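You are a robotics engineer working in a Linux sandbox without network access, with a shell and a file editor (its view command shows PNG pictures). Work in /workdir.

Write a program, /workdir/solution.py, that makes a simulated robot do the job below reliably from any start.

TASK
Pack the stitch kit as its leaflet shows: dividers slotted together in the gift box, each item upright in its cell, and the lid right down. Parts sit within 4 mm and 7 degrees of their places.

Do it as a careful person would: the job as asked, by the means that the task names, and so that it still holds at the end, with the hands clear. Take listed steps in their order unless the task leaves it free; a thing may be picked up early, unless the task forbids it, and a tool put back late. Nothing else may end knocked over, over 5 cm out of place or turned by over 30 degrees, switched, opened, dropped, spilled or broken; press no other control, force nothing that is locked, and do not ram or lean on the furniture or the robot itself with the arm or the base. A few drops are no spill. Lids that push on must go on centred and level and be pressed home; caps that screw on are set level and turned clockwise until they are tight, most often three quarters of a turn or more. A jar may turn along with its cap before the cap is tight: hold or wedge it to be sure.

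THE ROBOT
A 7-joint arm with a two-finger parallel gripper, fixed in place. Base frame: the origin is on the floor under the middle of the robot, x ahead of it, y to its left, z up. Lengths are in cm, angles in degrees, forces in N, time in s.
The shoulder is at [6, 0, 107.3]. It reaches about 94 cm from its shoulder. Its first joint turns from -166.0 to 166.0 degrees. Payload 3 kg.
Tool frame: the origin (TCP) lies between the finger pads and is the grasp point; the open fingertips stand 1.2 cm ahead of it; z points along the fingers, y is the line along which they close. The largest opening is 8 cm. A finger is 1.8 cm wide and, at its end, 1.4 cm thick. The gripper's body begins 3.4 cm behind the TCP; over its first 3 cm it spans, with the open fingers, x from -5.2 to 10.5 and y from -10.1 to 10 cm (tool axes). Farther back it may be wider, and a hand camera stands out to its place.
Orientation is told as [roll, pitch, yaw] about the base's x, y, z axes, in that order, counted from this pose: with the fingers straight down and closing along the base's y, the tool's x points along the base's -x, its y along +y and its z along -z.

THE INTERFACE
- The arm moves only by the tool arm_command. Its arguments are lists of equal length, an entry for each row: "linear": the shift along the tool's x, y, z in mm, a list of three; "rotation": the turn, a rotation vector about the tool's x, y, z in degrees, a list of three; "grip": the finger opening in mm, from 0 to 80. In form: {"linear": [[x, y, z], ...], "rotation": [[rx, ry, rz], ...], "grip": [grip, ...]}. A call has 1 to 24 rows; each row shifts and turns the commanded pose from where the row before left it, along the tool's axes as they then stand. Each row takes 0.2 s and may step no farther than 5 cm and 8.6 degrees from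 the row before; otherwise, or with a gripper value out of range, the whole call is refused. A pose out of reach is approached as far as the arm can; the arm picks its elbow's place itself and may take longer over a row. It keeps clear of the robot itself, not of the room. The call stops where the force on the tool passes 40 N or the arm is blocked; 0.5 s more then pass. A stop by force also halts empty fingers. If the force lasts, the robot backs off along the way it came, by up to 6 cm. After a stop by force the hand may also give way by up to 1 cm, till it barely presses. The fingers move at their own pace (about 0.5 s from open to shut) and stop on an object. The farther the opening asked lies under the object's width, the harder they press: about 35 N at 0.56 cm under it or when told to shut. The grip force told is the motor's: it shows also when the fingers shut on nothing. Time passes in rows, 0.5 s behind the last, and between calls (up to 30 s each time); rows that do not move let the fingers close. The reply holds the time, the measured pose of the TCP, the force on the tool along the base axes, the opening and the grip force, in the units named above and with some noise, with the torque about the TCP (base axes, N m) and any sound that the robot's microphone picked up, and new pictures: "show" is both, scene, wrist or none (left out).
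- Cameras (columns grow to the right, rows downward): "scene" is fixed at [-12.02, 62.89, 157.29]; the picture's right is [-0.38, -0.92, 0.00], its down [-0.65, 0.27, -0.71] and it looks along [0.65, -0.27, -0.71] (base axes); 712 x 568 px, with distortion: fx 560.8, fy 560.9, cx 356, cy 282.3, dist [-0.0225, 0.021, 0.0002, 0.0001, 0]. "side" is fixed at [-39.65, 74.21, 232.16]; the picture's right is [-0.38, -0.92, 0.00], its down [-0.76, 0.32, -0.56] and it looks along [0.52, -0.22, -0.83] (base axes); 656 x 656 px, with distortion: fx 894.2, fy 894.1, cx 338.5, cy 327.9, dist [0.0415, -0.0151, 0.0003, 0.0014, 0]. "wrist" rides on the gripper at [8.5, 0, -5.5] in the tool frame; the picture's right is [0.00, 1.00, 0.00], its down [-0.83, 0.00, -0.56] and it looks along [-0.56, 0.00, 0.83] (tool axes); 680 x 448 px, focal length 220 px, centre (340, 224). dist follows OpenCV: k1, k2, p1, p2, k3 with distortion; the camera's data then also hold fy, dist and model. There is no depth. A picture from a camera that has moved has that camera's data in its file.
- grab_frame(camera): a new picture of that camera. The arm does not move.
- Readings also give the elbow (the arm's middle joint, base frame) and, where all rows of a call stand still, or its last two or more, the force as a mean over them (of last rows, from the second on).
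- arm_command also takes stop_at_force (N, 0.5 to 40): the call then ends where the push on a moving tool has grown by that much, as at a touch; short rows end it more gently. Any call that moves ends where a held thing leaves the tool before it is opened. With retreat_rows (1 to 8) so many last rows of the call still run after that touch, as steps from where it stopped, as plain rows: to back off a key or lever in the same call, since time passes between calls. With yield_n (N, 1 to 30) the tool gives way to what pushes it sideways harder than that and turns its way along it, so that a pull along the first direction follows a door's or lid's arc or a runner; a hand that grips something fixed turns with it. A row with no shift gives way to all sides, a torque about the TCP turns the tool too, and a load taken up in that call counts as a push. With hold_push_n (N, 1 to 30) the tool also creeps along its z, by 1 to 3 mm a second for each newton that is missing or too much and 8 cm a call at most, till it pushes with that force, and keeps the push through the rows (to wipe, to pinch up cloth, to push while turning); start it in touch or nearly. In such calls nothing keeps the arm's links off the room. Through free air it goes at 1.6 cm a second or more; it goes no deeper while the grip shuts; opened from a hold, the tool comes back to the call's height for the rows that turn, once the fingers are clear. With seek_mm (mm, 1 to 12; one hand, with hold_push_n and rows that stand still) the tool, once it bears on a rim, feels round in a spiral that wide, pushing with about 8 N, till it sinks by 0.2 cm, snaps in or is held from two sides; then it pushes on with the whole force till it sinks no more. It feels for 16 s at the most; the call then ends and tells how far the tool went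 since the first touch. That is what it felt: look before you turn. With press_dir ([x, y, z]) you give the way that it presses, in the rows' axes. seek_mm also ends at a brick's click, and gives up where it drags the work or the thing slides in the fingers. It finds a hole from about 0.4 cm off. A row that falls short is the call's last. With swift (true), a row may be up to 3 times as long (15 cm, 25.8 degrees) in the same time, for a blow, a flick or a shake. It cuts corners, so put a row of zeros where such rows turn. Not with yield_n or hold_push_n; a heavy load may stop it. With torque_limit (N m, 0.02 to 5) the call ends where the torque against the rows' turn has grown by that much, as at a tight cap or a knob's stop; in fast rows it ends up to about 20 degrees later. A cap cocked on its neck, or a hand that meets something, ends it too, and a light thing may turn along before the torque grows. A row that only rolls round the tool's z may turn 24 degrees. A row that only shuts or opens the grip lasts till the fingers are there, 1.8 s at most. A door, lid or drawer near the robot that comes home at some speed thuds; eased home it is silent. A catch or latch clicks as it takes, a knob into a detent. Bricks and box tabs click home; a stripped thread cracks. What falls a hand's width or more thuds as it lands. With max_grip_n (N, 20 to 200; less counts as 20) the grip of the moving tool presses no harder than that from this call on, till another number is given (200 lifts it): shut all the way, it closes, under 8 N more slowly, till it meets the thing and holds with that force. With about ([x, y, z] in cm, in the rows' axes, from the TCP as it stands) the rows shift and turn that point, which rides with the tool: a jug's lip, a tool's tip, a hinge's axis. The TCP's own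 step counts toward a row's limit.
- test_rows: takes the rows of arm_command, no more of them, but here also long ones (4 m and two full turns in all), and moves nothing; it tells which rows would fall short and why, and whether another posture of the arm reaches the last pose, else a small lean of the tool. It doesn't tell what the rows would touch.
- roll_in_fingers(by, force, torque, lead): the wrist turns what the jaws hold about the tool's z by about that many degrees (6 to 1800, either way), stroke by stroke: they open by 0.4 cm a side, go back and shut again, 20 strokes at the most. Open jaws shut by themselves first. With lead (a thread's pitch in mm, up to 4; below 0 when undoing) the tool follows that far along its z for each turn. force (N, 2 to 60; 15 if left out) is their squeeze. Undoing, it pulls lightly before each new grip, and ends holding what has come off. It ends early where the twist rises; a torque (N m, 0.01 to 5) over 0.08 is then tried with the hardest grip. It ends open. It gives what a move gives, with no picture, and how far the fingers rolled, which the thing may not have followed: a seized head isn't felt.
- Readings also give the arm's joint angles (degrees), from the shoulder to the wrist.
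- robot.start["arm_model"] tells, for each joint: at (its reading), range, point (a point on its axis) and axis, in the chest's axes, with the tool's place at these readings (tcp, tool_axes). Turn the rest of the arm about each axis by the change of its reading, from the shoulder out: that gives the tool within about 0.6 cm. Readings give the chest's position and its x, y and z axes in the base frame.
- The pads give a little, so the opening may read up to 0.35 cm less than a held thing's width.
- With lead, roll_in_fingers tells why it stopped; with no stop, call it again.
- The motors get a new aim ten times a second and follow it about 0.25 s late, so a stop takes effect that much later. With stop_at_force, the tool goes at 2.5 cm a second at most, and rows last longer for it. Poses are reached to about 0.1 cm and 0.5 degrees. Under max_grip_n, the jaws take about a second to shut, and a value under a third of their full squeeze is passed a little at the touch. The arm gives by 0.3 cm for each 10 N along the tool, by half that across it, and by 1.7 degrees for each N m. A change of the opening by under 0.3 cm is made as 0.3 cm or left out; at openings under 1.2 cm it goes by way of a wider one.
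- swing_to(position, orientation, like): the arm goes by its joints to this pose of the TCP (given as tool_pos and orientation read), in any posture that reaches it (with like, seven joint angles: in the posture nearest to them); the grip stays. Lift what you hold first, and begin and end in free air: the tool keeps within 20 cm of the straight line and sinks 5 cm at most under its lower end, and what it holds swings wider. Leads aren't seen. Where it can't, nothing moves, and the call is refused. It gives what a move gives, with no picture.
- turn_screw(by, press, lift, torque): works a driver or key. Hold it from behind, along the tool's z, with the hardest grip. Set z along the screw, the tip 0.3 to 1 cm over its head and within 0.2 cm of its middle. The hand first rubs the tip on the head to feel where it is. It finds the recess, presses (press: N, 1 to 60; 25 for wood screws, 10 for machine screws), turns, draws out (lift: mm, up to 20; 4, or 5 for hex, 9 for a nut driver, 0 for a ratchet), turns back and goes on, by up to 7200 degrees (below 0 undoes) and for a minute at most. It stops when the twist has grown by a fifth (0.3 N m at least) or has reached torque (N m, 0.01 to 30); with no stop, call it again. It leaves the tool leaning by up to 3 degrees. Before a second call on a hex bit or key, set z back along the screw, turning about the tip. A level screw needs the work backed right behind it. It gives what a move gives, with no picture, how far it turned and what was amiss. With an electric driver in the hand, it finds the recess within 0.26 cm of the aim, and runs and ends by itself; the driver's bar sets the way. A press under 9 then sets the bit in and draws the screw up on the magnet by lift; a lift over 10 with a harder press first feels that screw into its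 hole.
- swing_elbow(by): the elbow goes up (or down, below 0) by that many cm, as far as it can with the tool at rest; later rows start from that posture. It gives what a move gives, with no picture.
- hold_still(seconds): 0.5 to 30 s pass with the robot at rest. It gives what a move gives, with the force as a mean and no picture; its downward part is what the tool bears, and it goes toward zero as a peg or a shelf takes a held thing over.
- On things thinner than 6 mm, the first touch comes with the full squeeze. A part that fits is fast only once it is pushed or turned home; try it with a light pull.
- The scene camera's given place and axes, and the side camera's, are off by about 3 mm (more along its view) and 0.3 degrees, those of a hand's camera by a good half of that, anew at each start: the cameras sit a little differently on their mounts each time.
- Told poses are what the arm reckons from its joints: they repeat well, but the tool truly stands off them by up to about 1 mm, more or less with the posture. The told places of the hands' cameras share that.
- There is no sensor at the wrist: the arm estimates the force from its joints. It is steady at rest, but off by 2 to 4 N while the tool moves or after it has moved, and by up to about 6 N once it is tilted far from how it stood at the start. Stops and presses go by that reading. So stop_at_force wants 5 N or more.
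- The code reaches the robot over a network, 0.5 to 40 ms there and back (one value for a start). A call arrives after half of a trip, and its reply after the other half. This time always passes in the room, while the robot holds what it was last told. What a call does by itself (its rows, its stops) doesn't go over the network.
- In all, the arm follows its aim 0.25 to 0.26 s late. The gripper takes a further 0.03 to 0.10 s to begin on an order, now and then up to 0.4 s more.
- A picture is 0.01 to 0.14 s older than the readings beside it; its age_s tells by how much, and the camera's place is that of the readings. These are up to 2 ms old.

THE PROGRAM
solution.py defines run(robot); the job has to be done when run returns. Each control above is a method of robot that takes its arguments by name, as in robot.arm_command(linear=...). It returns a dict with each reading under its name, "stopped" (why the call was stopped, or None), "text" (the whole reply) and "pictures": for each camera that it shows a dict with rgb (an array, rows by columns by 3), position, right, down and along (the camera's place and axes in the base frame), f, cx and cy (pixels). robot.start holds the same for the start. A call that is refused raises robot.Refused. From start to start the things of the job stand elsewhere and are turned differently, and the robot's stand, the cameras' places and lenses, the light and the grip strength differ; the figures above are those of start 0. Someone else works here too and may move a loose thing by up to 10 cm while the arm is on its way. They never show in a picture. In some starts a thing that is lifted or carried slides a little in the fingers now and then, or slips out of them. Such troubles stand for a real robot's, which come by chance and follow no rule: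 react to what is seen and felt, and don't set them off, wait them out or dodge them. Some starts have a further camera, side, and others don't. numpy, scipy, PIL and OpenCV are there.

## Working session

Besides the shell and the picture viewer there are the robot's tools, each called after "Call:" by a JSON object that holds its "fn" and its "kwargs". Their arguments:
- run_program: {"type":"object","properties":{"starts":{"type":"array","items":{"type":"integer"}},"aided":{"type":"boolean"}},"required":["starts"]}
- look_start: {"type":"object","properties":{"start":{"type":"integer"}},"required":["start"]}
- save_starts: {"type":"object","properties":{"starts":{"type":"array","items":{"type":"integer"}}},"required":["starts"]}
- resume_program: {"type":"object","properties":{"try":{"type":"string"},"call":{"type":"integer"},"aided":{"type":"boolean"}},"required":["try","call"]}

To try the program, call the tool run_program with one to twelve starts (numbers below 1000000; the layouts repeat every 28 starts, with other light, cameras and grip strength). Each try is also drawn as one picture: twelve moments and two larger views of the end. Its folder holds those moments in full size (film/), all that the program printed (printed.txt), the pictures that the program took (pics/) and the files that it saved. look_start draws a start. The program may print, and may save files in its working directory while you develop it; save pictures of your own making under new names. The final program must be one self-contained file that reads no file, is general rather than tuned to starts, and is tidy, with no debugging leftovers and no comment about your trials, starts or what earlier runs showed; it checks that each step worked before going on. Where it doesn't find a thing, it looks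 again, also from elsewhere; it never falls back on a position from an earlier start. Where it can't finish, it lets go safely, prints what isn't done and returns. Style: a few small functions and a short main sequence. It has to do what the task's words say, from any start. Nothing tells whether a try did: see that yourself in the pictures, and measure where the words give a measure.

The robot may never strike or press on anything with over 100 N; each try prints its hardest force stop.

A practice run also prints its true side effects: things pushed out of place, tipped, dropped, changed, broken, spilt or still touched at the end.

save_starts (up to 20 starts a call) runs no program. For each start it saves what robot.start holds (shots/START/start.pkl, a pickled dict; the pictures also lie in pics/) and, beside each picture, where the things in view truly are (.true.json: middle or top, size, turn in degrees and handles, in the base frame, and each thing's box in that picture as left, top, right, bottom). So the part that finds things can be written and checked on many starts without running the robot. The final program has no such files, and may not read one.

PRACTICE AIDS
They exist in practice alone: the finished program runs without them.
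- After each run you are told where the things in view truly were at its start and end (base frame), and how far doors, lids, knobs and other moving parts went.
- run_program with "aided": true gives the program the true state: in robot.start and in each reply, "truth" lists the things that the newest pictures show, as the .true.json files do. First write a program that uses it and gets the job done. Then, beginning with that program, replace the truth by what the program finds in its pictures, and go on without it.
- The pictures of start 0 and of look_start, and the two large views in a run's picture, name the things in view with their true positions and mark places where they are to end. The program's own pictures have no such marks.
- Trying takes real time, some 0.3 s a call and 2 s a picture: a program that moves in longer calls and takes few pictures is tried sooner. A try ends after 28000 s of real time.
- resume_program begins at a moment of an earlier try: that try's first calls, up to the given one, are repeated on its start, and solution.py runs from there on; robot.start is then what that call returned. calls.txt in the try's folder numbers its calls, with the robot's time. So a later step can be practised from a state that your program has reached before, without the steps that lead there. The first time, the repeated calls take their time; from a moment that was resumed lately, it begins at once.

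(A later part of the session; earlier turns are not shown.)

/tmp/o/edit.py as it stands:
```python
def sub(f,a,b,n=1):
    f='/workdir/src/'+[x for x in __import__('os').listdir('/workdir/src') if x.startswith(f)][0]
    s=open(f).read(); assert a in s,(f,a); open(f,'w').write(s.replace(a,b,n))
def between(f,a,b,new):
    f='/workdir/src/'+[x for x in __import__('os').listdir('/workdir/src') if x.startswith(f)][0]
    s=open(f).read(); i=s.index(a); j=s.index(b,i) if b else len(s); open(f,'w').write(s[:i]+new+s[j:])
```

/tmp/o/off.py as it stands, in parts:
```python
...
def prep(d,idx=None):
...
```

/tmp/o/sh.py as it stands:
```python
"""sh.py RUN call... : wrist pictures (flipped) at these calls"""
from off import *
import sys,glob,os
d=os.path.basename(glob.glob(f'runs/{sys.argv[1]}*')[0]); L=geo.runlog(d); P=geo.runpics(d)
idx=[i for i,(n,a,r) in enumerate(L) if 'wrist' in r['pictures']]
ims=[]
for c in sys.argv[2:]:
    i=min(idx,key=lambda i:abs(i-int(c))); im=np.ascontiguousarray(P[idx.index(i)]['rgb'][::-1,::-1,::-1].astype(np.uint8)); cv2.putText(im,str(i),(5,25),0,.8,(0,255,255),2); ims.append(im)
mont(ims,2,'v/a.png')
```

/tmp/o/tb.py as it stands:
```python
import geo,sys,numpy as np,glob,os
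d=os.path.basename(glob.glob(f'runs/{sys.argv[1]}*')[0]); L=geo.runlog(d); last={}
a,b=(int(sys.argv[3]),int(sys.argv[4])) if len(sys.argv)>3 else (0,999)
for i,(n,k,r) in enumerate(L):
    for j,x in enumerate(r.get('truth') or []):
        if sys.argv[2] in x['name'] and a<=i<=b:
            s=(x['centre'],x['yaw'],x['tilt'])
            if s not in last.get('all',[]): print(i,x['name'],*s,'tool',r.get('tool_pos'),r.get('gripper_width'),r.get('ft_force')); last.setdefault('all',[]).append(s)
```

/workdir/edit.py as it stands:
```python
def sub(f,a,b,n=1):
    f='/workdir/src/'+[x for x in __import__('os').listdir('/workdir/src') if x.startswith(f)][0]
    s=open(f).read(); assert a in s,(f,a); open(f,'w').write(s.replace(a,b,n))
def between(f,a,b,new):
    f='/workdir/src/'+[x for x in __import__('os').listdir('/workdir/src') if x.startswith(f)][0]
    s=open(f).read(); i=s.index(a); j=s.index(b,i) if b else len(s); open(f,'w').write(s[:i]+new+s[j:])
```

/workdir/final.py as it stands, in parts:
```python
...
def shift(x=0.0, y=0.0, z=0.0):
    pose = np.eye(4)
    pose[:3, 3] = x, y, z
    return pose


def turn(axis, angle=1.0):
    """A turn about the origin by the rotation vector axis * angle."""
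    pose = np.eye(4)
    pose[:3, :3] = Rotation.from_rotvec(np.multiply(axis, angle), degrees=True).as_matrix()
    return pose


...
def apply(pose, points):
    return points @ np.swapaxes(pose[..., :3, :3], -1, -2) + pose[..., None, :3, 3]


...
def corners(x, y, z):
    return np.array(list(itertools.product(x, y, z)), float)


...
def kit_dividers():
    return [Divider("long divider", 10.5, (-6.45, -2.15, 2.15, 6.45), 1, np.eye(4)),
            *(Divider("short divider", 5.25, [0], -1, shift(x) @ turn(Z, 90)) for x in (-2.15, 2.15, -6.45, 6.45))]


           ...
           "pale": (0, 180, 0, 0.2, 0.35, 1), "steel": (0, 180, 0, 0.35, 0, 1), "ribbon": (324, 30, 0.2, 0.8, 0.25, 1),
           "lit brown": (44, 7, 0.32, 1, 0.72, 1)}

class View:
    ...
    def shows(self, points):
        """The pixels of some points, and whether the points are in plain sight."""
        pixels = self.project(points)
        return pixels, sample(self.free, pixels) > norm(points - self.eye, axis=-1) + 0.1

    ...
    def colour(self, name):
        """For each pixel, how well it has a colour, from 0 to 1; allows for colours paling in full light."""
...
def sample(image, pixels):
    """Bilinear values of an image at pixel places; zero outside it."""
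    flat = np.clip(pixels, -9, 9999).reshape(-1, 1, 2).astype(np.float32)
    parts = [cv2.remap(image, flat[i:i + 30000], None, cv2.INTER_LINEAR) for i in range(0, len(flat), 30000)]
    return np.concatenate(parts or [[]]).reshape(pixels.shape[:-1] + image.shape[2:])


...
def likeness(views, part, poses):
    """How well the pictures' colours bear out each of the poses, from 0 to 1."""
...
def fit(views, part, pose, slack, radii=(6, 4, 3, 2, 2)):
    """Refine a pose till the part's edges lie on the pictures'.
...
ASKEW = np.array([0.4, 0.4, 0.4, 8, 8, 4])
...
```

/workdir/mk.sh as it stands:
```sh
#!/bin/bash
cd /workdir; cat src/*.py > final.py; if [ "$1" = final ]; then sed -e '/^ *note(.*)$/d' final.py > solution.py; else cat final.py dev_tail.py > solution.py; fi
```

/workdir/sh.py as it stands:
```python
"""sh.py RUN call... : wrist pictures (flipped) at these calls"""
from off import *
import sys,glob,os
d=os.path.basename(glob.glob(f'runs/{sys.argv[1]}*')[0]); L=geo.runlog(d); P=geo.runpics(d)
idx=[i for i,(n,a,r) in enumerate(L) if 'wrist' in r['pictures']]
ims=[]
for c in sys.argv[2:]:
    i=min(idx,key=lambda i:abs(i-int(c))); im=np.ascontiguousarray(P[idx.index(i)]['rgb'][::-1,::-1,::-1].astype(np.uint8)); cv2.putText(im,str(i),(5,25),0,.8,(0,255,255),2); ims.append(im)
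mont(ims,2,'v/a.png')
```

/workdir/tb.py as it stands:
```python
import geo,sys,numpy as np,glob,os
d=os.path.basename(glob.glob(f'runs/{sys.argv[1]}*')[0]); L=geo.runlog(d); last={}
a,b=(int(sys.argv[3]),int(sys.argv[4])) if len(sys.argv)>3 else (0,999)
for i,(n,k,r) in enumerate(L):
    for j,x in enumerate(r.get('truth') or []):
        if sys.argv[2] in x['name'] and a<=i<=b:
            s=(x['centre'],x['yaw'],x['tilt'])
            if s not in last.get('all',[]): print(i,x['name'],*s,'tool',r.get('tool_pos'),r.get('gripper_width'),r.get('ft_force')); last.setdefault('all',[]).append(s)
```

Call:
{"fn": "run_program", "kwargs": {"starts": [0,1,2,3,5,8], "aided": true}}

```text
start 0: the program ran to its end; ended at 332 s after 121 calls; force stops 0; side effects: none; picture: runs/026_start0/film.png
truly, at the start (base frame, cm): teal gift box middle [63.3, 42.1, 77.2], turned -45.0 degrees; long divider middle [53.7, 32.5, 76.4], turned -45.0 degrees; short divider middle [69.3, 23.3, 76.4], turned 45.0 degrees; short divider middle [73.0, 19.6, 76.4], turned 45.0 degrees; short divider middle [76.7, 16.0, 76.4], turned 45.0 degrees; short divider middle [80.3, 12.3, 76.4], turned 45.0 degrees; red thread spool middle [63.7, 30.3, 76.8], turned 31.0 degrees; yellow thread spool middle [46.0, 72.6, 76.8], turned 8.0 degrees; green thread spool middle [26.0, 54.6, 76.8], turned 156.0 degrees; blue thread spool middle [58.1, 33.6, 76.8], turned -69.0 degrees; purple thread spool middle [29.0, 63.5, 76.8], turned -6.0 degrees; black thread spool middle [37.0, 69.2, 76.8], turned 80.0 degrees; pink bead pot middle [49.4, 68.2, 76.7], turned 0.0 degrees; brass thimble middle [33.8, 45.8, 76.0], turned 31.0 degrees; orange tape measure middle [56.2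, 66.8, 75.7], turned -137.0 degrees; silver pin tin middle [52.9, 61.5, 75.7], turned 139.0 degrees
truly, at the end (base frame, cm): teal gift box middle [63.4, 42.2, 77.2], turned -45.0 degrees; long divider middle [63.5, 42.2, 76.8], turned -46.0 degrees; short divider middle [59.0, 46.8, 76.8], turned -135.0 degrees; short divider middle [68.0, 37.6, 76.8], turned 44.0 degrees; short divider middle [62.0, 43.7, 76.8], turned 45.0 degrees; short divider middle [65.0, 40.7, 76.8], turned 44.0 degrees; red thread spool middle [63.7, 30.3, 76.8], turned 31.0 degrees; yellow thread spool middle [46.0, 72.6, 76.8], turned 8.0 degrees; green thread spool middle [26.0, 54.6, 76.8], turned 156.0 degrees; blue thread spool middle [58.1, 33.6, 76.8], turned -69.0 degrees; purple thread spool middle [29.0, 63.5, 76.8], turned -6.0 degrees; black thread spool middle [37.0, 69.2, 76.8], turned 80.0 degrees; pink bead pot middle [49.4, 68.2, 76.7], turned 0.0 degrees; brass thimble middle [33.8, 45.8, 76.0], turned 31.0 degrees; orange tape measure middle [56.2, 66.8, 75.7], turned -137.0 degrees; silver pin tin middle [52.9, 61.5, 75.7], turned 139.0 degrees
dividers ok

start 1: the program ran to its end; ended at 315 s after 119 calls; force stops 0; side effects: none; picture: runs/026_start1/film.png
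truly, at the start (base frame, cm): teal gift box middle [49.1, 42.1, 77.2], turned -45.0 degrees; long divider middle [39.6, 32.5, 76.4], turned -45.0 degrees; short divider middle [55.2, 23.3, 76.4], turned 45.0 degrees; short divider middle [58.8, 19.7, 76.4], turned 45.0 degrees; short divider middle [62.5, 16.0, 76.4], turned 45.0 degrees; short divider middle [66.2, 12.3, 76.4], turned 45.0 degrees; red thread spool middle [20.8, 69.9, 76.8], turned -65.0 degrees; yellow thread spool middle [35.6, 30.9, 76.8], turned 26.0 degrees; green thread spool middle [15.6, 60.1, 76.8], turned -59.0 degrees; blue thread spool middle [46.1, 31.5, 76.8], turned -85.0 degrees; purple thread spool middle [21.4, 61.4, 76.8], turned 11.0 degrees; black thread spool middle [31.7, 54.5, 76.8], turned -54.0 degrees; pink bead pot middle [25.2, 73.0, 76.7], turned -85.0 degrees; brass thimble middle [27.4, 52.4, 76.0], turned 157.0 degrees; orange tape measure middle [29.0, 34.8, 75.4], turned 14.0 degrees; silver pin tin middle [36.5, 74.8, 75.7], turned 103.0 degrees
truly, at the end (base frame, cm): teal gift box middle [49.3, 42.1, 77.2], turned -45.0 degrees; long divider middle [49.3, 42.1, 76.8], turned -46.0 degrees; short divider middle [44.8, 46.8, 76.8], turned -135.0 degrees; short divider middle [53.8, 37.5, 76.8], turned 45.0 degrees; short divider middle [47.8, 43.7, 76.8], turned 45.0 degrees; short divider middle [50.9, 40.5, 76.8], turned 45.0 degrees; red thread spool middle [20.8, 69.9, 76.8], turned -64.0 degrees; yellow thread spool middle [35.6, 30.9, 76.8], turned 26.0 degrees; green thread spool middle [15.6, 60.1, 76.8], turned -58.0 degrees; blue thread spool middle [46.1, 31.5, 76.8], turned -85.0 degrees; purple thread spool middle [21.4, 61.4, 76.8], turned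 11.0 degrees; black thread spool middle [31.8, 54.5, 76.8], turned -54.0 degrees; pink bead pot middle [25.2, 73.0, 76.7], turned -85.0 degrees; brass thimble middle [27.4, 52.4, 76.0], turned 157.0 degrees; orange tape measure middle [29.0, 34.8, 75.4], turned 15.0 degrees; silver pin tin middle [36.5, 74.8, 75.7], turned 103.0 degrees
dividers ok

start 2: the program ran to its end; ended at 305 s after 119 calls; force stops 1, the hardest at 40 N; side effects: none; picture: runs/026_start2/film.png
truly, at the start (base frame, cm): teal gift box middle [59.8, 38.5, 77.2], turned -45.0 degrees; long divider middle [49.9, 28.6, 76.4], turned -44.0 degrees; short divider middle [65.6, 19.6, 76.4], turned 46.0 degrees; short divider middle [69.3, 15.9, 76.4], turned 46.0 degrees; short divider middle [73.0, 12.3, 76.4], turned 46.0 degrees; short divider middle [76.7, 8.7, 76.4], turned 46.0 degrees; red thread spool middle [40.2, 67.5, 76.8], turned -160.0 degrees; yellow thread spool middle [23.2, 54.8, 76.8], turned -149.0 degrees; green thread spool middle [35.7, 44.9, 76.8], turned 20.0 degrees; blue thread spool middle [74.7, 37.5, 76.8], turned -137.0 degrees; purple thread spool middle [32.1, 62.4, 76.8], turned 151.0 degrees; black thread spool middle [37.1, 60.7, 76.8], turned 127.0 degrees; pink bead pot middle [44.5, 57.7, 76.7], turned -177.0 degrees; brass thimble middle [51.5, 64.5, 76.0], turned 96.0 degrees; orange tape measure middle [25.2, 46.1, 75.7], turned 138.0 degrees; silver pin tin middle [41.3, 52.3, 75.7], turned 121.0 degrees
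truly, at the end (base frame, cm): teal gift box middle [60.0, 38.6, 77.2], turned -45.0 degrees; long divider middle [60.0, 38.6, 76.8], turned -45.0 degrees; short divider middle [61.5, 37.1, 76.8], turned -135.0 degrees; short divider middle [64.5, 34.0, 76.8], turned 45.0 degrees; short divider middle [58.5, 40.2, 76.8], turned 45.0 degrees; short divider middle [55.4, 43.2, 76.8], turned 46.0 degrees; red thread spool middle [40.2, 67.5, 76.8], turned -160.0 degrees; yellow thread spool middle [23.2, 54.8, 76.8], turned -149.0 degrees; green thread spool middle [35.7, 44.9, 76.8], turned 20.0 degrees; blue thread spool middle [74.7, 37.5, 76.8], turned -137.0 degrees; purple thread spool middle [32.1, 62.4, 76.8], turned 151.0 degrees; black thread spool middle [37.1, 60.7, 76.8], turned 127.0 degrees; pink bead pot middle [44.5, 57.7, 76.7], turned -177.0 degrees; brass thimble middle [51.5, 64.5, 76.0], turned 96.0 degrees; orange tape measure middle [25.2, 46.1, 75.7], turned 138.0 degrees; silver pin tin middle [41.3, 52.3, 75.7], turned 121.0 degrees
dividers ok

start 3: the program ran to its end; ended at 412 s after 74 calls; force stops 0; side effects: none; picture: runs/026_start3/film.png
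truly, at the start (base frame, cm): teal gift box middle [52.7, 45.6, 77.2], turned -45.0 degrees; long divider middle [43.1, 36.1, 76.4], turned -45.0 degrees; short divider middle [58.7, 26.9, 76.4], turned 45.0 degrees; short divider middle [62.4, 23.2, 76.4], turned 45.0 degrees; short divider middle [66.0, 19.5, 76.4], turned 45.0 degrees; short divider middle [69.7, 15.8, 76.4], turned 45.0 degrees; red thread spool middle [55.5, 30.6, 76.8], turned -112.0 degrees; yellow thread spool middle [44.0, 29.8, 76.8], turned -172.0 degrees; green thread spool middle [31.6, 72.9, 76.8], turned 47.0 degrees; blue thread spool middle [43.8, 65.6, 76.8], turned 46.0 degrees; purple thread spool middle [33.0, 49.4, 76.8], turned -151.0 degrees; black thread spool middle [38.0, 70.9, 76.8], turned -90.0 degrees; pink bead pot middle [24.9, 69.4, 76.7], turned -133.0 degrees; brass thimble middle [37.1, 78.5, 76.0], turned 115.0 degrees; orange tape measure middle [17.7, 66.4, 75.7], turned 80.0 degrees; silver pin tin middle [36.0, 37.4, 75.7], turned 124.0 degrees
truly, at the end (base frame, cm): teal gift box middle [52.1, 46.2, 77.2], turned -45.0 degrees; long divider middle [52.2, 46.2, 76.8], turned -45.0 degrees; short divider middle [55.8, 33.4, 76.2], turned 22.0 degrees; short divider middle [62.4, 23.2, 76.4], turned 45.0 degrees; short divider middle [66.0, 19.5, 76.4], turned 45.0 degrees; short divider middle [69.7, 15.8, 76.4], turned 45.0 degrees; red thread spool middle [55.5, 30.6, 76.8], turned -112.0 degrees; yellow thread spool middle [44.0, 29.8, 76.8], turned -172.0 degrees; green thread spool middle [31.6, 72.9, 76.8], turned 47.0 degrees; blue thread spool middle [43.8, 65.6, 76.8], turned 46.0 degrees; purple thread spool middle [33.0, 49.4, 76.8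], turned -151.0 degrees; black thread spool middle [38.0, 70.9, 76.8], turned -90.0 degrees; pink bead pot middle [24.9, 69.4, 76.7], turned -133.0 degrees; brass thimble middle [37.1, 78.5, 76.0], turned 115.0 degrees; orange tape measure middle [17.7, 66.4, 75.7], turned 80.0 degrees; silver pin tin middle [36.0, 37.4, 75.7], turned 124.0 degrees
the fingers cannot get at the short divider

start 5: the program ran to its end; ended at 593 s after 112 calls; force stops 0; side effects: none; picture: runs/026_start5/film.png
truly, at the start (base frame, cm): teal gift box middle [56.2, 42.1, 77.2], turned -45.0 degrees; long divider middle [46.7, 32.5, 76.4], turned -45.0 degrees; short divider middle [62.2, 23.3, 76.4], turned 45.0 degrees; short divider middle [65.9, 19.7, 76.4], turned 45.0 degrees; short divider middle [69.6, 16.0, 76.4], turned 45.0 degrees; short divider middle [73.3, 12.3, 76.4], turned 45.0 degrees; red thread spool middle [22.1, 62.1, 76.8], turned -28.0 degrees; yellow thread spool middle [33.2, 56.9, 76.8], turned -81.0 degrees; green thread spool middle [16.9, 55.6, 76.8], turned -128.0 degrees; blue thread spool middle [37.3, 65.5, 76.8], turned -23.0 degrees; purple thread spool middle [33.2, 39.5, 76.8], turned 111.0 degrees; black thread spool middle [29.0, 67.0, 76.8], turned 154.0 degrees; pink bead pot middle [42.4, 69.9, 76.7], turned -97.0 degrees; brass thimble middle [34.7, 33.5, 74.8], turned -47.0 degrees; orange tape measure middle [33.9, 73.8, 75.7], turned -11.0 degrees; silver pin tin middle [50.4, 35.0, 75.7], turned 151.0 degrees
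truly, at the end (base frame, cm): teal gift box middle [54.2, 35.5, 78.7], turned -134.0 degrees; long divider middle [55.2, 34.4, 76.7], turned -134.0 degrees; short divider middle [42.1, 29.4, 74.9], turned -45.0 degrees; short divider middle [65.9, 19.7, 76.4], turned 45.0 degrees; short divider middle [69.6, 16.0, 76.4], turned 45.0 degrees; short divider middle [73.3, 12.3, 76.4], turned 45.0 degrees; red thread spool middle [22.1, 62.1, 76.8], turned -28.0 degrees; yellow thread spool middle [33.2, 56.9, 76.8], turned -81.0 degrees; green thread spool middle [16.9, 55.7, 76.8], turned -128.0 degrees; blue thread spool middle [37.3, 65.5, 76.8], turned -23.0 degrees; purple thread spool middle [33.2, 39.5, 76.8], turned 111.0 degrees; black thread spool middle [29.0, 67.0, 76.8], turned 154.0 degrees; pink bead pot middle [42.4, 69.9, 76.7], turned -97.0 degrees; brass thimble middle [34.7, 33.5, 74.8], turned -47.0 degrees; orange tape measure middle [33.9, 73.8, 75.7], turned -11.0 degrees; silver pin tin middle [50.5, 35.1, 75.8], turned 151.0 degrees
the fingers cannot get at the short divider

start 8: the program ran to its end; ended at 359 s after 134 calls; force stops 0; side effects: none; picture: runs/026_start8/film.png
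truly, at the start (base frame, cm): teal gift box middle [49.1, 42.1, 77.2], turned -45.0 degrees; long divider middle [39.6, 32.5, 76.4], turned -45.0 degrees; short divider middle [55.2, 23.3, 76.4], turned 45.0 degrees; short divider middle [58.8, 19.7, 76.4], turned 45.0 degrees; short divider middle [62.5, 16.0, 76.4], turned 45.0 degrees; short divider middle [66.2, 12.3, 76.4], turned 45.0 degrees; red thread spool middle [27.3, 63.8, 76.8], turned -46.0 degrees; yellow thread spool middle [19.4, 63.6, 76.8], turned 75.0 degrees; green thread spool middle [18.7, 47.9, 76.8], turned 75.0 degrees; blue thread spool middle [24.5, 68.9, 76.8], turned 19.0 degrees; purple thread spool middle [9.6, 63.6, 75.4], turned 42.0 degrees; black thread spool middle [42.2, 64.8, 76.8], turned 40.0 degrees; pink bead pot middle [42.8, 75.6, 75.5], turned -44.0 degrees; brass thimble middle [54.4, 29.4, 76.0], turned -106.0 degrees; orange tape measure middle [13.6, 54.9, 75.7], turned 1.0 degrees; silver pin tin middle [34.1, 66.5, 75.7], turned -175.0 degrees
truly, at the end (base frame, cm): teal gift box middle [49.3, 42.3, 77.2], turned -45.0 degrees; long divider middle [49.4, 42.3, 76.8], turned -45.0 degrees; short divider middle [44.8, 46.9, 76.8], turned -135.0 degrees; short divider middle [54.0, 37.6, 76.8], turned 48.0 degrees; short divider middle [50.9, 40.7, 76.8], turned 44.0 degrees; short divider middle [47.9, 43.8, 76.8], turned 45.0 degrees; red thread spool middle [27.3, 63.8, 76.8], turned -46.0 degrees; yellow thread spool middle [19.5, 63.6, 76.8], turned 75.0 degrees; green thread spool middle [18.7, 47.9, 76.8], turned 75.0 degrees; blue thread spool middle [24.5, 68.9, 76.8], turned 18.0 degrees; purple thread spool middle [9.6, 63.6, 75.4], turned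 42.0 degrees; black thread spool middle [42.2, 64.9, 76.8], turned 40.0 degrees; pink bead pot middle [42.8, 75.6, 75.5], turned -44.0 degrees; brass thimble middle [54.5, 29.4, 76.0], turned -106.0 degrees; orange tape measure middle [13.6, 54.9, 75.7], turned 1.0 degrees; silver pin tin middle [34.1, 66.5, 75.7], turned -175.0 degrees
dividers ok
```

```bash
cd /workdir; cat t8.out | cut -c1-250; export OMP_NUM_THREADS=1; python summ.py 026 | cut -c1-190
```

```text
== 026_start0 122 calls dividers ok
 [31] DROPPED 2
 [31] LOST short divider
 [37] found short divider 0.83 [12.2 -7.21 -4.38] 90.00
 [39] pinch 16 1.50
 [39] pinch 16 1.50
 [40] pinch 16 1.50
 [48] put down short divider -0.01 0 [ 49.1 29.26 75.05 -84.9 35.26 -35.26]
 [51] slope [ -0.18 -0.63 -0.05 -63.34 -0.07 -0.17] 63.34
 [53] STOP in row 6: the force on the tool changed by as muc F=[1.3, -2.3, 0.0] z=[47.09, 27.54, 75.23]
 [55] STOP in row 12: the force on the tool changed by as mu F=[-1.5, -1.0, -2.3] z=[48.53, 28.94, 75.31]
 [55] pushed 0.18 [ 0 -1.23 0.41 127.14 -127.12 0.11] [-1.5, -1.0, -2.3]
== 026_start1 120 calls dividers ok
 [9] found tape measure 0.69 [ -9.08 -19.39 -4. ] 29.62 ERR 0.1 truetilt 26
 [30] DROPPED 3
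 [30] LOST short divider
 [36] found short divider 0.65 [ 8.06 -7.4 -1.13] 92.10
 [37] pinch 11 1.51
 [37] pinch 11 1.51
 [38] pinch 11 1.51
 [40] take short divider 0.01 [ -3. 0.93 -0.07 0 131.98 122.4 ]
 [46] put down short divider -0.09 0 [ 43.35 20.77 75.24 43.55 105.11 97.48]
 [49] slope [ -0.03 -0.75 -0.05 -64.75 0.15 0.38] 64.75
 [53] pushed 0.14 [ -0.02 -1.15 0.35 127.2 -127.16 0 ] [-4.7, -4.2, 1.7]
== 026_start2 120 calls dividers ok
 [30] DROPPED 2
 [30] LOST short divider
 [36] found short divider 0.77 [12.4 -7.04 -4.43] 90.00
 [37] pinch 4 1.50
 [37] pinch 4 1.50
 [38] pinch 4 1.50
 [46] put down short divider -0.05 0 [ 45.29 25.35 75.06 -85.08 34.64 -34.64]
 [49] slope [ -0.02 -0.66 -0.06 -63.2 0.02 0.21] 63.20
 [51] STOP in row 6: the force on the tool passed its limit F=[0.1, 1.2, 3.2] z=[43.35, 23.4, 75.22]
 [53] STOP in row 12: the force on the tool changed by as mu F=[-2.1, 1.2, -0.4] z=[44.85, 24.87, 75.34]
 [53] pushed 0.16 [ 0.03 -1.25 0.43 -127.29 127.27 0 ] [-2.1, 1.2, -0.4]
== 026_start3 75 calls the fingers cannot get at the short divider
 [17] follow gift box 0.63 [-0.8 0.03 -0.01 0 0 0.03]
 [17] then 0.63 [-0.8 0.03 -0.01 0 0 0.03]
 [18]   truth: teal gift box moved [-0.5  0.5  0. ] tilt 0 yaw -45.0
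 [30] DROPPED 3
 [30] LOST short divider
 [36] found short divider 0.29 [ 9.1 15.92 -4.83] 45.70
 [37] pinch None 1.17
 [38] follow short divider 0.08 [ -0.08 -0.78 0.01 -177.51 1.22 -19.89]
 [38] then 0.27 [ 9.35 7.18 14.63 54.3 -26. -45.85]
 [38] pinch None 1.17
 [39] follow short divider 0.09 [ -0.11 -1.01 0.33 -176.91 0.79 -19.49]
 [39] then 0.19 [ 22.14 27.89 32.13 -15.87 67.39 160.38]
 [45] found short divider 0.28 [10.26 15.93 -4.79] 45.14
 [45] pinch None 1.17
 [46] follow short divider 0.10 [ 0.07 -0.58 0.37 -161.48 1.64 -12.8 ]
 [46] then 0.30 [ 10.33 6.15 13.6 44.77 -15.06 -47.42]
 [52] found short divider 0.29 [ 8.52 15.62 -4.5 ] 134.23
 [52] pinch None 1.17
 [53] follow short divider 0.09 [ 0.22 0.29 0.87 3.93 8.11 -2.29]
 [53] then 0.32 [ 10.56 -7.01 -14.61 -133.59 -50.58 19.99]
 [59] found short divider 0.27 [ 9.05 16.06 -4.93] 45.12
 [59] pinch None 1.16
 [60] follow short divider 0.10 [ 0.24 -0.85 0.18 173.75 1.42 9.96]
 [60] then 0.24 [ 6.73 4.62 13.74 59.07 -30.45 -61.7 ]
 [66] found short divider 0.30 [11.21 15.61 -4.48] 134.63
 [66] pinch None 1.17
 [67] follow short divider 0.10 [0.1 0.31 0.79 6.54 4.12 1.92]
 [67] then 0.33 [ 25.06 -21.26 -24.18 -65.65 -134.32 -55.4 ]
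 [73] found short divider 0.28 [ 8.87 16.04 -4.96] 46.37
 [73] pinch None 1.18
 [74] follow short divider 0.11 [ 0.27 -0.98 0.24 171.11 1.34 15.5 ]
 [74] then 0.21 [ 18.84 28.22 32.86 71.47 -63.68 -140.13]
== 026_start5 113 calls the fingers cannot get at the short divider
 [9] found thimble 0.59 [ -9.05 -21.24 -4.64] 94.21 ERR 0.1 truetilt 96
 [30] DROPPED 3
 [30] LOST short divider
 [36] found short divider 0.65 [11.67 -3.88 -3.18] 23.16
 [37] pinch 0 0.73
 [37] pinch 0 0.73
 [38] pinch 0 0.75
 [41]   truth: teal gift box moved [ 0.7 -0.5  0. ] tilt 0 yaw -46.0
 [42]   truth: teal gift box moved [0.  0.  3.4] tilt 0 yaw -46.0
 [43]   truth: teal gift box moved [0. 0. 4.] tilt 0 yaw -46.0
 [44]   truth: teal gift box moved [-3.  -5.7 -4.2] tilt 1 yaw -135.0
 [45]   truth: teal gift box moved [ 0.1  0.  -1.5] tilt 1 yaw -135.0
 [46] put down short divider 1.22 0 [ 43.49 30.83 76.45 -22.94 9.49 -44.29]
 [47]   truth: teal gift box moved [ 0.2  0.1 -0.2] tilt 3 yaw -135.0
 [48] pinch 0 0.73
 [48] pinch 0 0.73
 [49] follow short divider 0.58 [-0.31 -0.28 -0.08 22.34 2.13 0.33]
 [49] then 0.58 [-0.31 -0.28 -0.08 22.34 2.13 0.33]
 [53] LOST short divider
 [53]   truth: teal gift box moved [ 0.  -0.3  0. ] tilt 7 yaw -134.0
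 [57] follow short divider 0.32 [ 0.14 -0.63 -0.02 -177.46 -0.38 -4.6 ]
 [57] then 0.45 [ 0.33 -1.62 -3.56 1.61 127.25 -124.94]
 [57] pinch None 1.50
 [63] follow gift box 0.10 [-1.13 0.02 0.01 0 0. -3.51]
 [63] then 0.21 [ 3.05 -5.65 0.12 0 0 88.89]
 [63] found long divider 0.48 [ 4.57 -6.06 -2.81] 98.85
 [63] found short divider 0.29 [-40.95 15.58 -4.18] 49.19
 [63] found pin tin 0.29 [6.57 3.43 0.55] 51.70
 [63] pinch None 1.22
 [65] follow short divider 0.06 [ -0.2 -0.03 -0.86 -162.71 6.45 15.83]
 [65] then 0.31 [-14.51 17.84 27.49 91.86 -43.03 -83.81]
 [72] follow gift box 0.10 [-1.14 0.04 0.01 0 0 -3.55]
 [72] then 0.21 [ 2.8 -5.58 0.14 0 0 86.97]
 [72] found pin tin 0.31 [ 5.54 -17.21 -3.18] 90.00
 [78] follow gift box 0.09 [-0.93 0.21 0 0 0. -4.05]
 [78] then 0.18 [14.62 -6.8 0.2 0 0 93.34]
 [78] found long divider 0.51 [ 4.54 -6.06 -2.8 ] 98.44
 [78] found short divider 0.48 [ -1.17 -18.79 -4.63] 115.35
 [78] found pin tin 0.30 [ 6.65 -14.35 -3.81] 0.00
 [78] pinch None 1.42
 [79] pinch None 1.41
 [85] follow gift box 0.10 [-1.14 -0.01 0 0 0 -3.33]
 [85] then 0.21 [ 2.8 -5.62 0.14 0 0 86.94]
 [85] found pin tin 0.44 [-3.73 23.52 -3.78] 90.00
 [91] follow gift box 0.09 [-0.95 0.21 0 0 0 -4.16]
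 [91] then 0.21 [ 3.35 -5.62 0.26 0 0 90.1 ]
 [91] found short divider 0.43 [ -1.19 -18.79 -4.65] 117.32
 [91] found pin tin 0.32 [ 5.88 5. -1.78] 58.32
 [91] pinch None 1.40
 [92] pinch None 1.41
 [98] follow gift box 0.10 [-1.11 0.02 0.01 0 0. -3.59]
 [98] then 0.22 [ 2.78 -5.6 0.17 0 0 86.89]
 [104] follow gift box 0.08 [-0.94 0.2 -0.01 0 0 -3.91]
 [104] then 0.20 [ 3.32 -5.72 0.19 0 0 89.97]
 [104] found short divider 0.29 [ -1.18 -17.82 -5.44] 168.44
 [104] found pin tin 0.35 [14.6 21.33 -4.73] 0.00
 [104] pinch None 0.45
 [105] pinch None 0.73
 [111] follow gift box 0.10 [-1.08 0.03 0.01 0 0 -3.81]
 [111] then 0.22 [ 2.78 -5.61 0.18 0 0 86.84]
 [111] found short divider 0.31 [ -1.12 -18.76 -5.33] 90.00
 [111] found pin tin 0.38 [-12.38 -19.97 -4.63] 64.94
 [111] pinch None 1.50
 [112] pinch None 1.50
== 026_start8 135 calls dividers ok
 [9] found purple spool 0.74 [-43.29 -12.7 -4.3 ] 90.00 ERR 0.3 truetilt 90
 [9] found bead pot 0.79 [-28.22 19.22 -4.02] 90.00 ERR 0.1 truetilt 90
 [30] DROPPED 0
 [30] LOST short divider
 [36] found short divider 0.64 [15.9 -8.97 -3.7 ] 114.97
 [37] pinch 0 1.42
 [37] pinch 0 1.42
 [38] pinch 0 1.36
 [46] put down short divider -0.18 14 [ 47.81 19.54 76.43 -127.35 52.73 -21.32]
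 [48] pinch 0 1.15
 [48] pinch 0 1.15
 [50] follow short divider 0.07 [-0.21 -0.8 -0.03 -8.83 3.55 -4.47]
 [50] then 0.81 [ -0.07 -0.74 2.26 -133.93 -0.2 0.29]
 [50] pinch 0 1.50
 [50] pinch 0 1.50
 [51] pinch 0 1.50
 [60] put down short divider 0.03 0 [ 35.09 29.29 75.08 41.76 100.85 100.85]
 [63] slope [ 0.06 -0.68 -0.07 -65.2 -0.02 0.37] 65.20
 [65] STOP in row 7: the force on the tool changed by as muc F=[-0.1, 1.0, -0.5] z=[33.25, 27.33, 75.26]
 [67] STOP in row 12: the force on the tool changed by as mu F=[-0.4, 0.3, -0.4] z=[34.61, 28.73, 75.31]
 [67] pushed 0.18 [ 0 -1.33 0.38 127.1 -127.36 -0.11] [-0.4, 0.3, -0.4]
```

```bash
cd /workdir; export OMP_NUM_THREADS=1; python tb.py 026_start3 short 28 40; python sh.py 026_start3 33 34 35 36; cp v/a.png v/b.png; python sh.py 026_start5 34 35 38 44
```

```text
28 short divider [58.6, 26.9, 79.9] 45.0 0 tool [60.47, 28.7, 81.18] 0.23 [0.5, 0.8, 2.0]
28 short divider [62.4, 23.2, 76.4] 45.0 0 tool [60.47, 28.7, 81.18] 0.23 [0.5, 0.8, 2.0]
28 short divider [66.0, 19.5, 76.4] 45.0 0 tool [60.47, 28.7, 81.18] 0.23 [0.5, 0.8, 2.0]
28 short divider [69.7, 15.8, 76.4] 45.0 0 tool [60.47, 28.7, 81.18] 0.23 [0.5, 0.8, 2.0]
29 short divider [55.8, 33.4, 76.2] 22.0 37 tool [53.67, 42.64, 83.74] 1.44 [1.1, -1.0, -0.2]
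```

View /workdir/v/b.png

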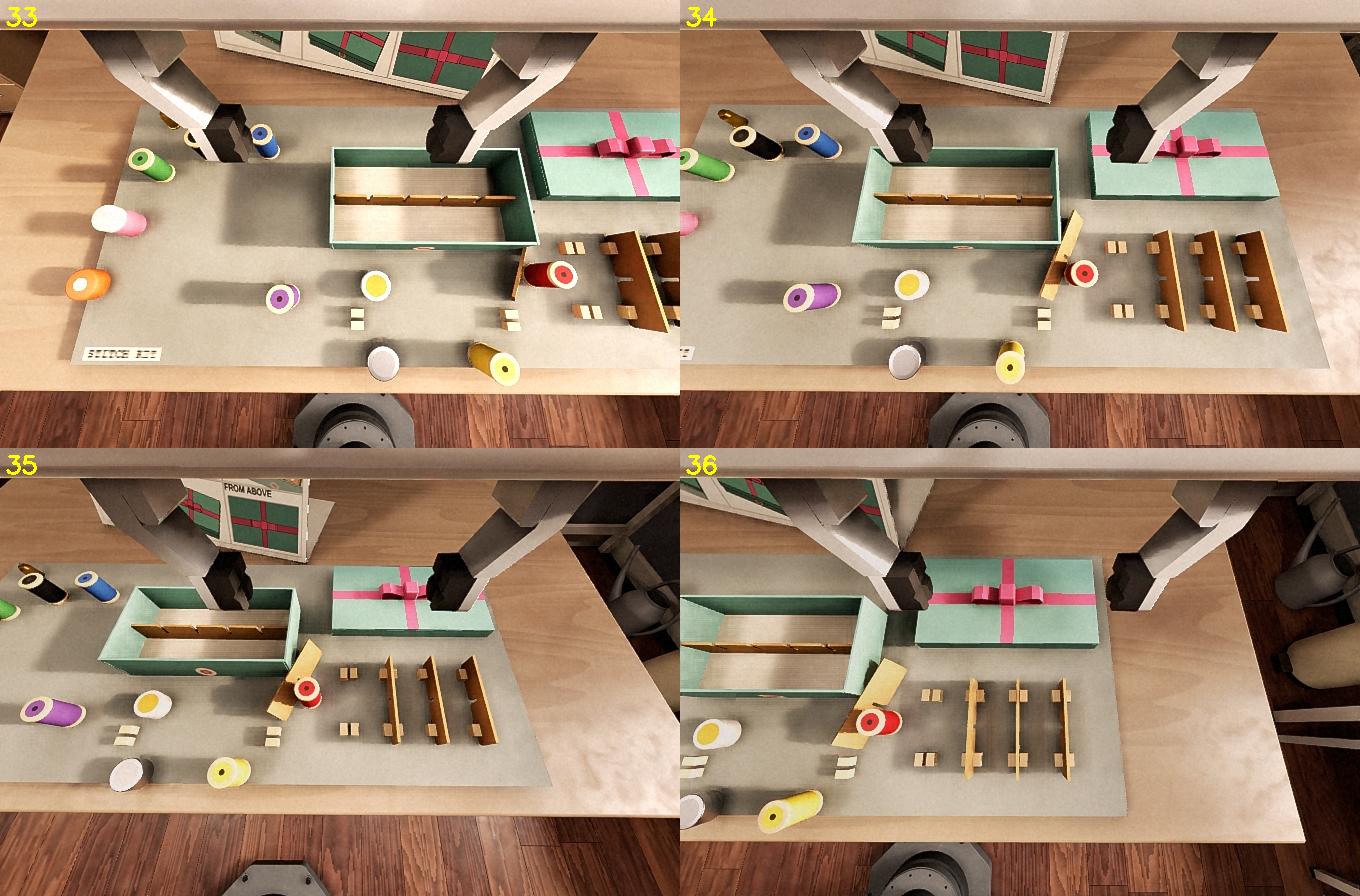

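View /workdir/v/a.png

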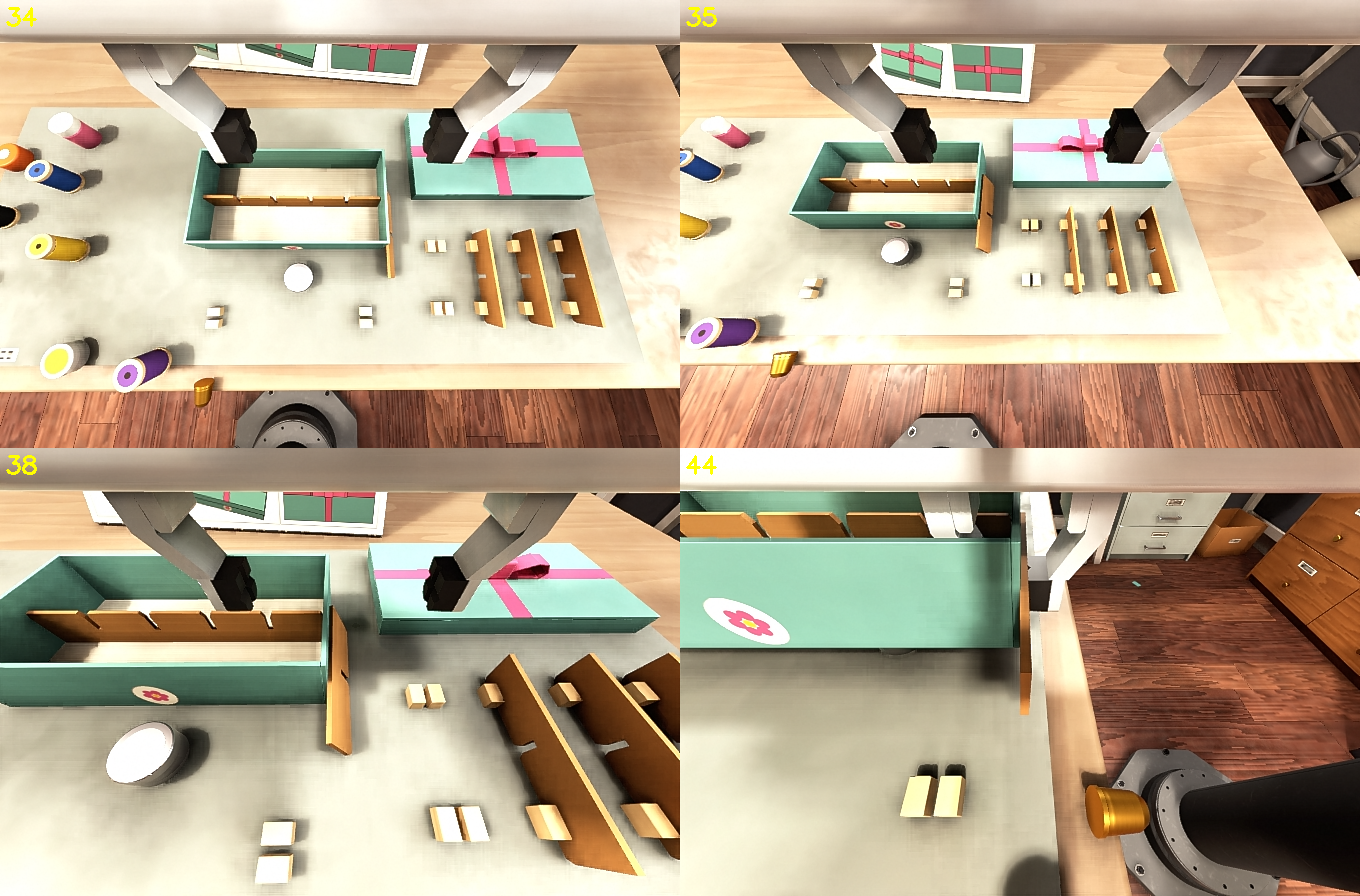

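```bash
cd /workdir; export OMP_NUM_THREADS=1; cat t38.py; cat > t40.py <<'E'
from off import *
d='026_start3'
V,T,views,b=prep(d)
vs=[V[i] for i in range(31,37)]
dv=kit_dividers()[1]
for roll in (37,-37,143,-143):
    p=shift(55.8,33.4,76.2)@turn(Z,22)@turn(X,roll)
    print(roll,likeness(vs,dv,p[None]),fit(vs,dv,p,ASKEW)[0])
p=shift(55.8,33.4,76.2)@turn(Z,22)@turn(X,37)
for v in vs[3:]:
    px,seen=v.shows(apply(p,corners((-4,-2,2,4),[0],[0])))
    print([np.round(sample(h,px),2) for h in v.hsv],sample(v.colour('brown'),px),sample(v.rgb,px)[0])
E
python t40.py
```

```text
from off import *
import sys,glob,os,re,pickle,time
import solution as S
ims=[]
for d in sorted(sum([[os.path.basename(x) for x in glob.glob(f'runs/{a}*')] for a in sys.argv[2:]],[])):
    N=[(int(m[1]),m[2]) for m in (re.match(r'\[(\d+)\] +(.*)',n) for n in open(f'runs/{d}/notes.txt')) if m]
    V,T,views,b=prep(d)
    f=f'/tmp/b_{d}.pkl'
    if os.path.exists(f): P,st=pickle.load(open(f,'rb'))
    else:
        b.spot_furniture(views); b.survey(views,b.dividers); st=[x.pose for x in b.dividers]; b.stands=[Stand(x) for x in b.dividers if x.pose is not None]; b.survey(views,b.parts)
        P=[x.pose for x in [b.mat,b.leaflet,*b.parts]]; pickle.dump((P,st),open(f,'wb'))
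    for x,p in zip([b.mat,b.leaflet,*b.parts],P): x.pose=p
    b.stands=[Stand(x) for x in b.dividers]
    order=[b.dividers[0]]+sorted(b.dividers[1:],key=lambda x:norm(spot(x.pose-b.box.pose)))
    for i,t in N:
        if t.startswith('inspect'):
            x=order.pop(0); b.packed.append(x); x.pose=b.seat(x)
            dv=[y for y in V[i].truth if x.name in y['name'] and b.in_box(np.array(y['centre'])) and all(norm(spot(z.pose)-y['centre'])>1 for z in b.packed[1:-1])]
            if x is not b.dividers[0] and dv: x.pose=tp(dv[0])
        if t.startswith('SAMPLE') or t.startswith('LOST') and d<'024':
            x=order.pop(0); x.pose=None
            ks=[k for k in V if k>i][:6]; vs=[V[k] for k in ks]; t0=time.time()
            b.follow(vs,b.box)
            if len(b.packed)==1: b.packed.clear()
            log=[]; S.note=lambda *a:log.append(a)
            b.survey(vs,[y for y in b.dividers if y not in b.packed]); S.note=lambda *a:None
            tt=[y for v in vs for y in v.truth]
            for y in b.dividers:
                if y.pose is None: print(d,i,y.name,'NOT FOUND'); continue
                z=min([z for z in tt if y.name in z['name']],key=lambda z:norm(spot(y.pose)-z['centre'])); e=norm(spot(y.pose)-z['centre'])
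                bad=e>.5 or abs(tilt_of(y.pose)-z['tilt'])>12
                if y is x or bad: print(d,i,y.name,'err %.2f tilt %.0f/%d'%(e,tilt_of(y.pose),z['tilt']),[round(a[2],2) for a in log if a[0]=='found'],'%.0fs'%(time.time()-t0),'BAD' if bad else '',flush=True)
            if x.pose is not None:
                c=spot(x.pose); v=min(vs,key=lambda v:abs(norm((v.eye-c)[:2])-10)); p=v.project(c)
                im=draw(v,[(x,x.pose)],2,flip=False); im=cv2.getRectSubPix(im,(300,250),tuple(2*p.astype(float)))[::-1,::-1].copy(); cv2.putText(im,f'{d[9:]}:{i}',(5,20),0,.6,(0,0,255),2); ims.append(im)
            if d<'024': break
mont(ims,5,f'v/{sys.argv[1]}.png')
37 [0.35] 0.05683562132359256
-37 [0.57] 0.35418455070395716
143 [0.6] 0.31519628927856225
-143 [0.45] 0.08437751857015999
[array([57.96, 24.5 , 63.21, 64.16], dtype=float32), array([0.21, 0.75, 0.19, 0.14], dtype=float32), array([0.98, 0.39, 0.98, 1.  ], dtype=float32)] [0.13 0.99 0.   0.  ] [249.22 219.82 148.22]
[array([54.  , 25.82, 52.78, 64.22], dtype=float32), array([0.27, 0.88, 0.26, 0.19], dtype=float32), array([0.94, 0.29, 0.94, 0.96], dtype=float32)] [0.62 1.   0.74 0.  ] [239.14 206.25 132.58]
[array([53.91,  2.82, 62.5 , 71.04], dtype=float32), array([0.24, 0.58, 0.2 , 0.17], dtype=float32), array([0.9 , 0.8 , 0.9 , 0.93], dtype=float32)] [0.25 0.   0.   0.  ] [227.41 196.75 129.66]
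```

```bash
cd /workdir; export OMP_NUM_THREADS=1 OPENBLAS_NUM_THREADS=1; python - <<'E'
from edit import *
sub('30','"lit brown": (44, 7, 0.32, 1, 0.72, 1)','"lit brown": (51, 14, 0.29, 1, 0.75, 1)')
E
sed -i "s/t.startswith('LOST') and d<'024'/t.startswith('LOST') and d[:3]!='024'/; s/if d<'024': break/if d[:3]!='024': break/" t38.py
./mk.sh; python t40.py | head -4; nohup python t38.py c 024 > t38a.out 2>&1 &
cd /workdir; nohup python t38.py d 023 026 > t38b.out 2>&1 &
sleep 560; cat t38a.out t38b.out
```

```text
37 [0.52] 0.089084464735263
-37 [0.78] 0.4792933344458906
143 [0.77] 0.40759911464025933
-143 [0.55] 0.11001124525585206
024_start28 32 short divider err 0.22 tilt 90/90 [np.float64(0.82)] 12s 
024_start28 45 short divider NOT FOUND
024_start29 30 short divider err 0.17 tilt 7/7 [np.float64(0.5), np.float64(0.52)] 57s 
024_start29 43 short divider err 0.14 tilt 29/28 [np.float64(0.56), np.float64(0.49)] 55s 
024_start30 16 long divider err 0.13 tilt 70/70 [np.float64(0.59)] 26s 
024_start30 29 short divider err 0.18 tilt 0/0 [np.float64(0.77)] 12s 
024_start31 31 short divider err 0.19 tilt 0/0 [np.float64(0.52)] 18s 
024_start31 44 short divider err 0.20 tilt 67/69 [np.float64(0.58), np.float64(0.63)] 33s 
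024_start33 31 short divider err 0.19 tilt 91/88 [np.float64(0.44), np.float64(0.52)] 64s 
024_start33 44 short divider err 0.19 tilt 90/90 [np.float64(0.5), np.float64(0.8)] 31s 
024_start36 72 short divider err 1.46 tilt 0/8 [np.float64(0.61)] 9s BAD
024_start36 72 short divider err 0.26 tilt 90/110 [np.float64(0.61)] 9s BAD
024_start37 65 short divider err 0.17 tilt 90/90 [np.float64(0.82)] 6s 
024_start37 78 short divider err 0.61 tilt 90/63 [np.float64(0.6)] 8s BAD
024_start40 82 short divider err 0.06 tilt 1/0 [np.float64(0.67)] 13s 
024_start41 16 long divider err 0.10 tilt 90/90 [np.float64(0.79)] 13s 
024_start41 29 short divider err 0.12 tilt 0/0 [np.float64(0.54)] 17s 
024_start44 30 short divider err 0.11 tilt 79/80 [np.float64(0.56)] 16s 
024_start44 43 short divider err 0.10 tilt 0/0 [np.float64(0.8)] 11s 
024_start46 65 short divider err 0.26 tilt 88/90 [np.float64(0.7)] 11s 
024_start46 78 short divider err 0.23 tilt 9/9 [np.float64(0.65)] 12s 
024_start47 18 long divider err 0.09 tilt 80/87 [np.float64(0.52)] 20s 
024_start47 31 short divider err 0.11 tilt 89/90 [np.float64(0.55)] 15s 
023_start1 30 short divider err 0.23 tilt 0/0 [np.float64(0.73)] 18s 
023_start3 31 short divider err 19.90 tilt 134/42 [np.float64(0.3)] 28s BAD
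026_start0 31 short divider err 0.17 tilt 90/90 [np.float64(0.83)] 13s 
026_start1 30 short divider err 0.18 tilt 92/94 [np.float64(0.65)] 16s 
026_start2 30 short divider err 0.09 tilt 90/90 [np.float64(0.77)] 12s 
026_start3 30 short divider err 0.07 tilt 37/37 [np.float64(0.5)] 17s 
026_start5 30 short divider err 0.16 tilt 23/23 [np.float64(0.65)] 18s 
```

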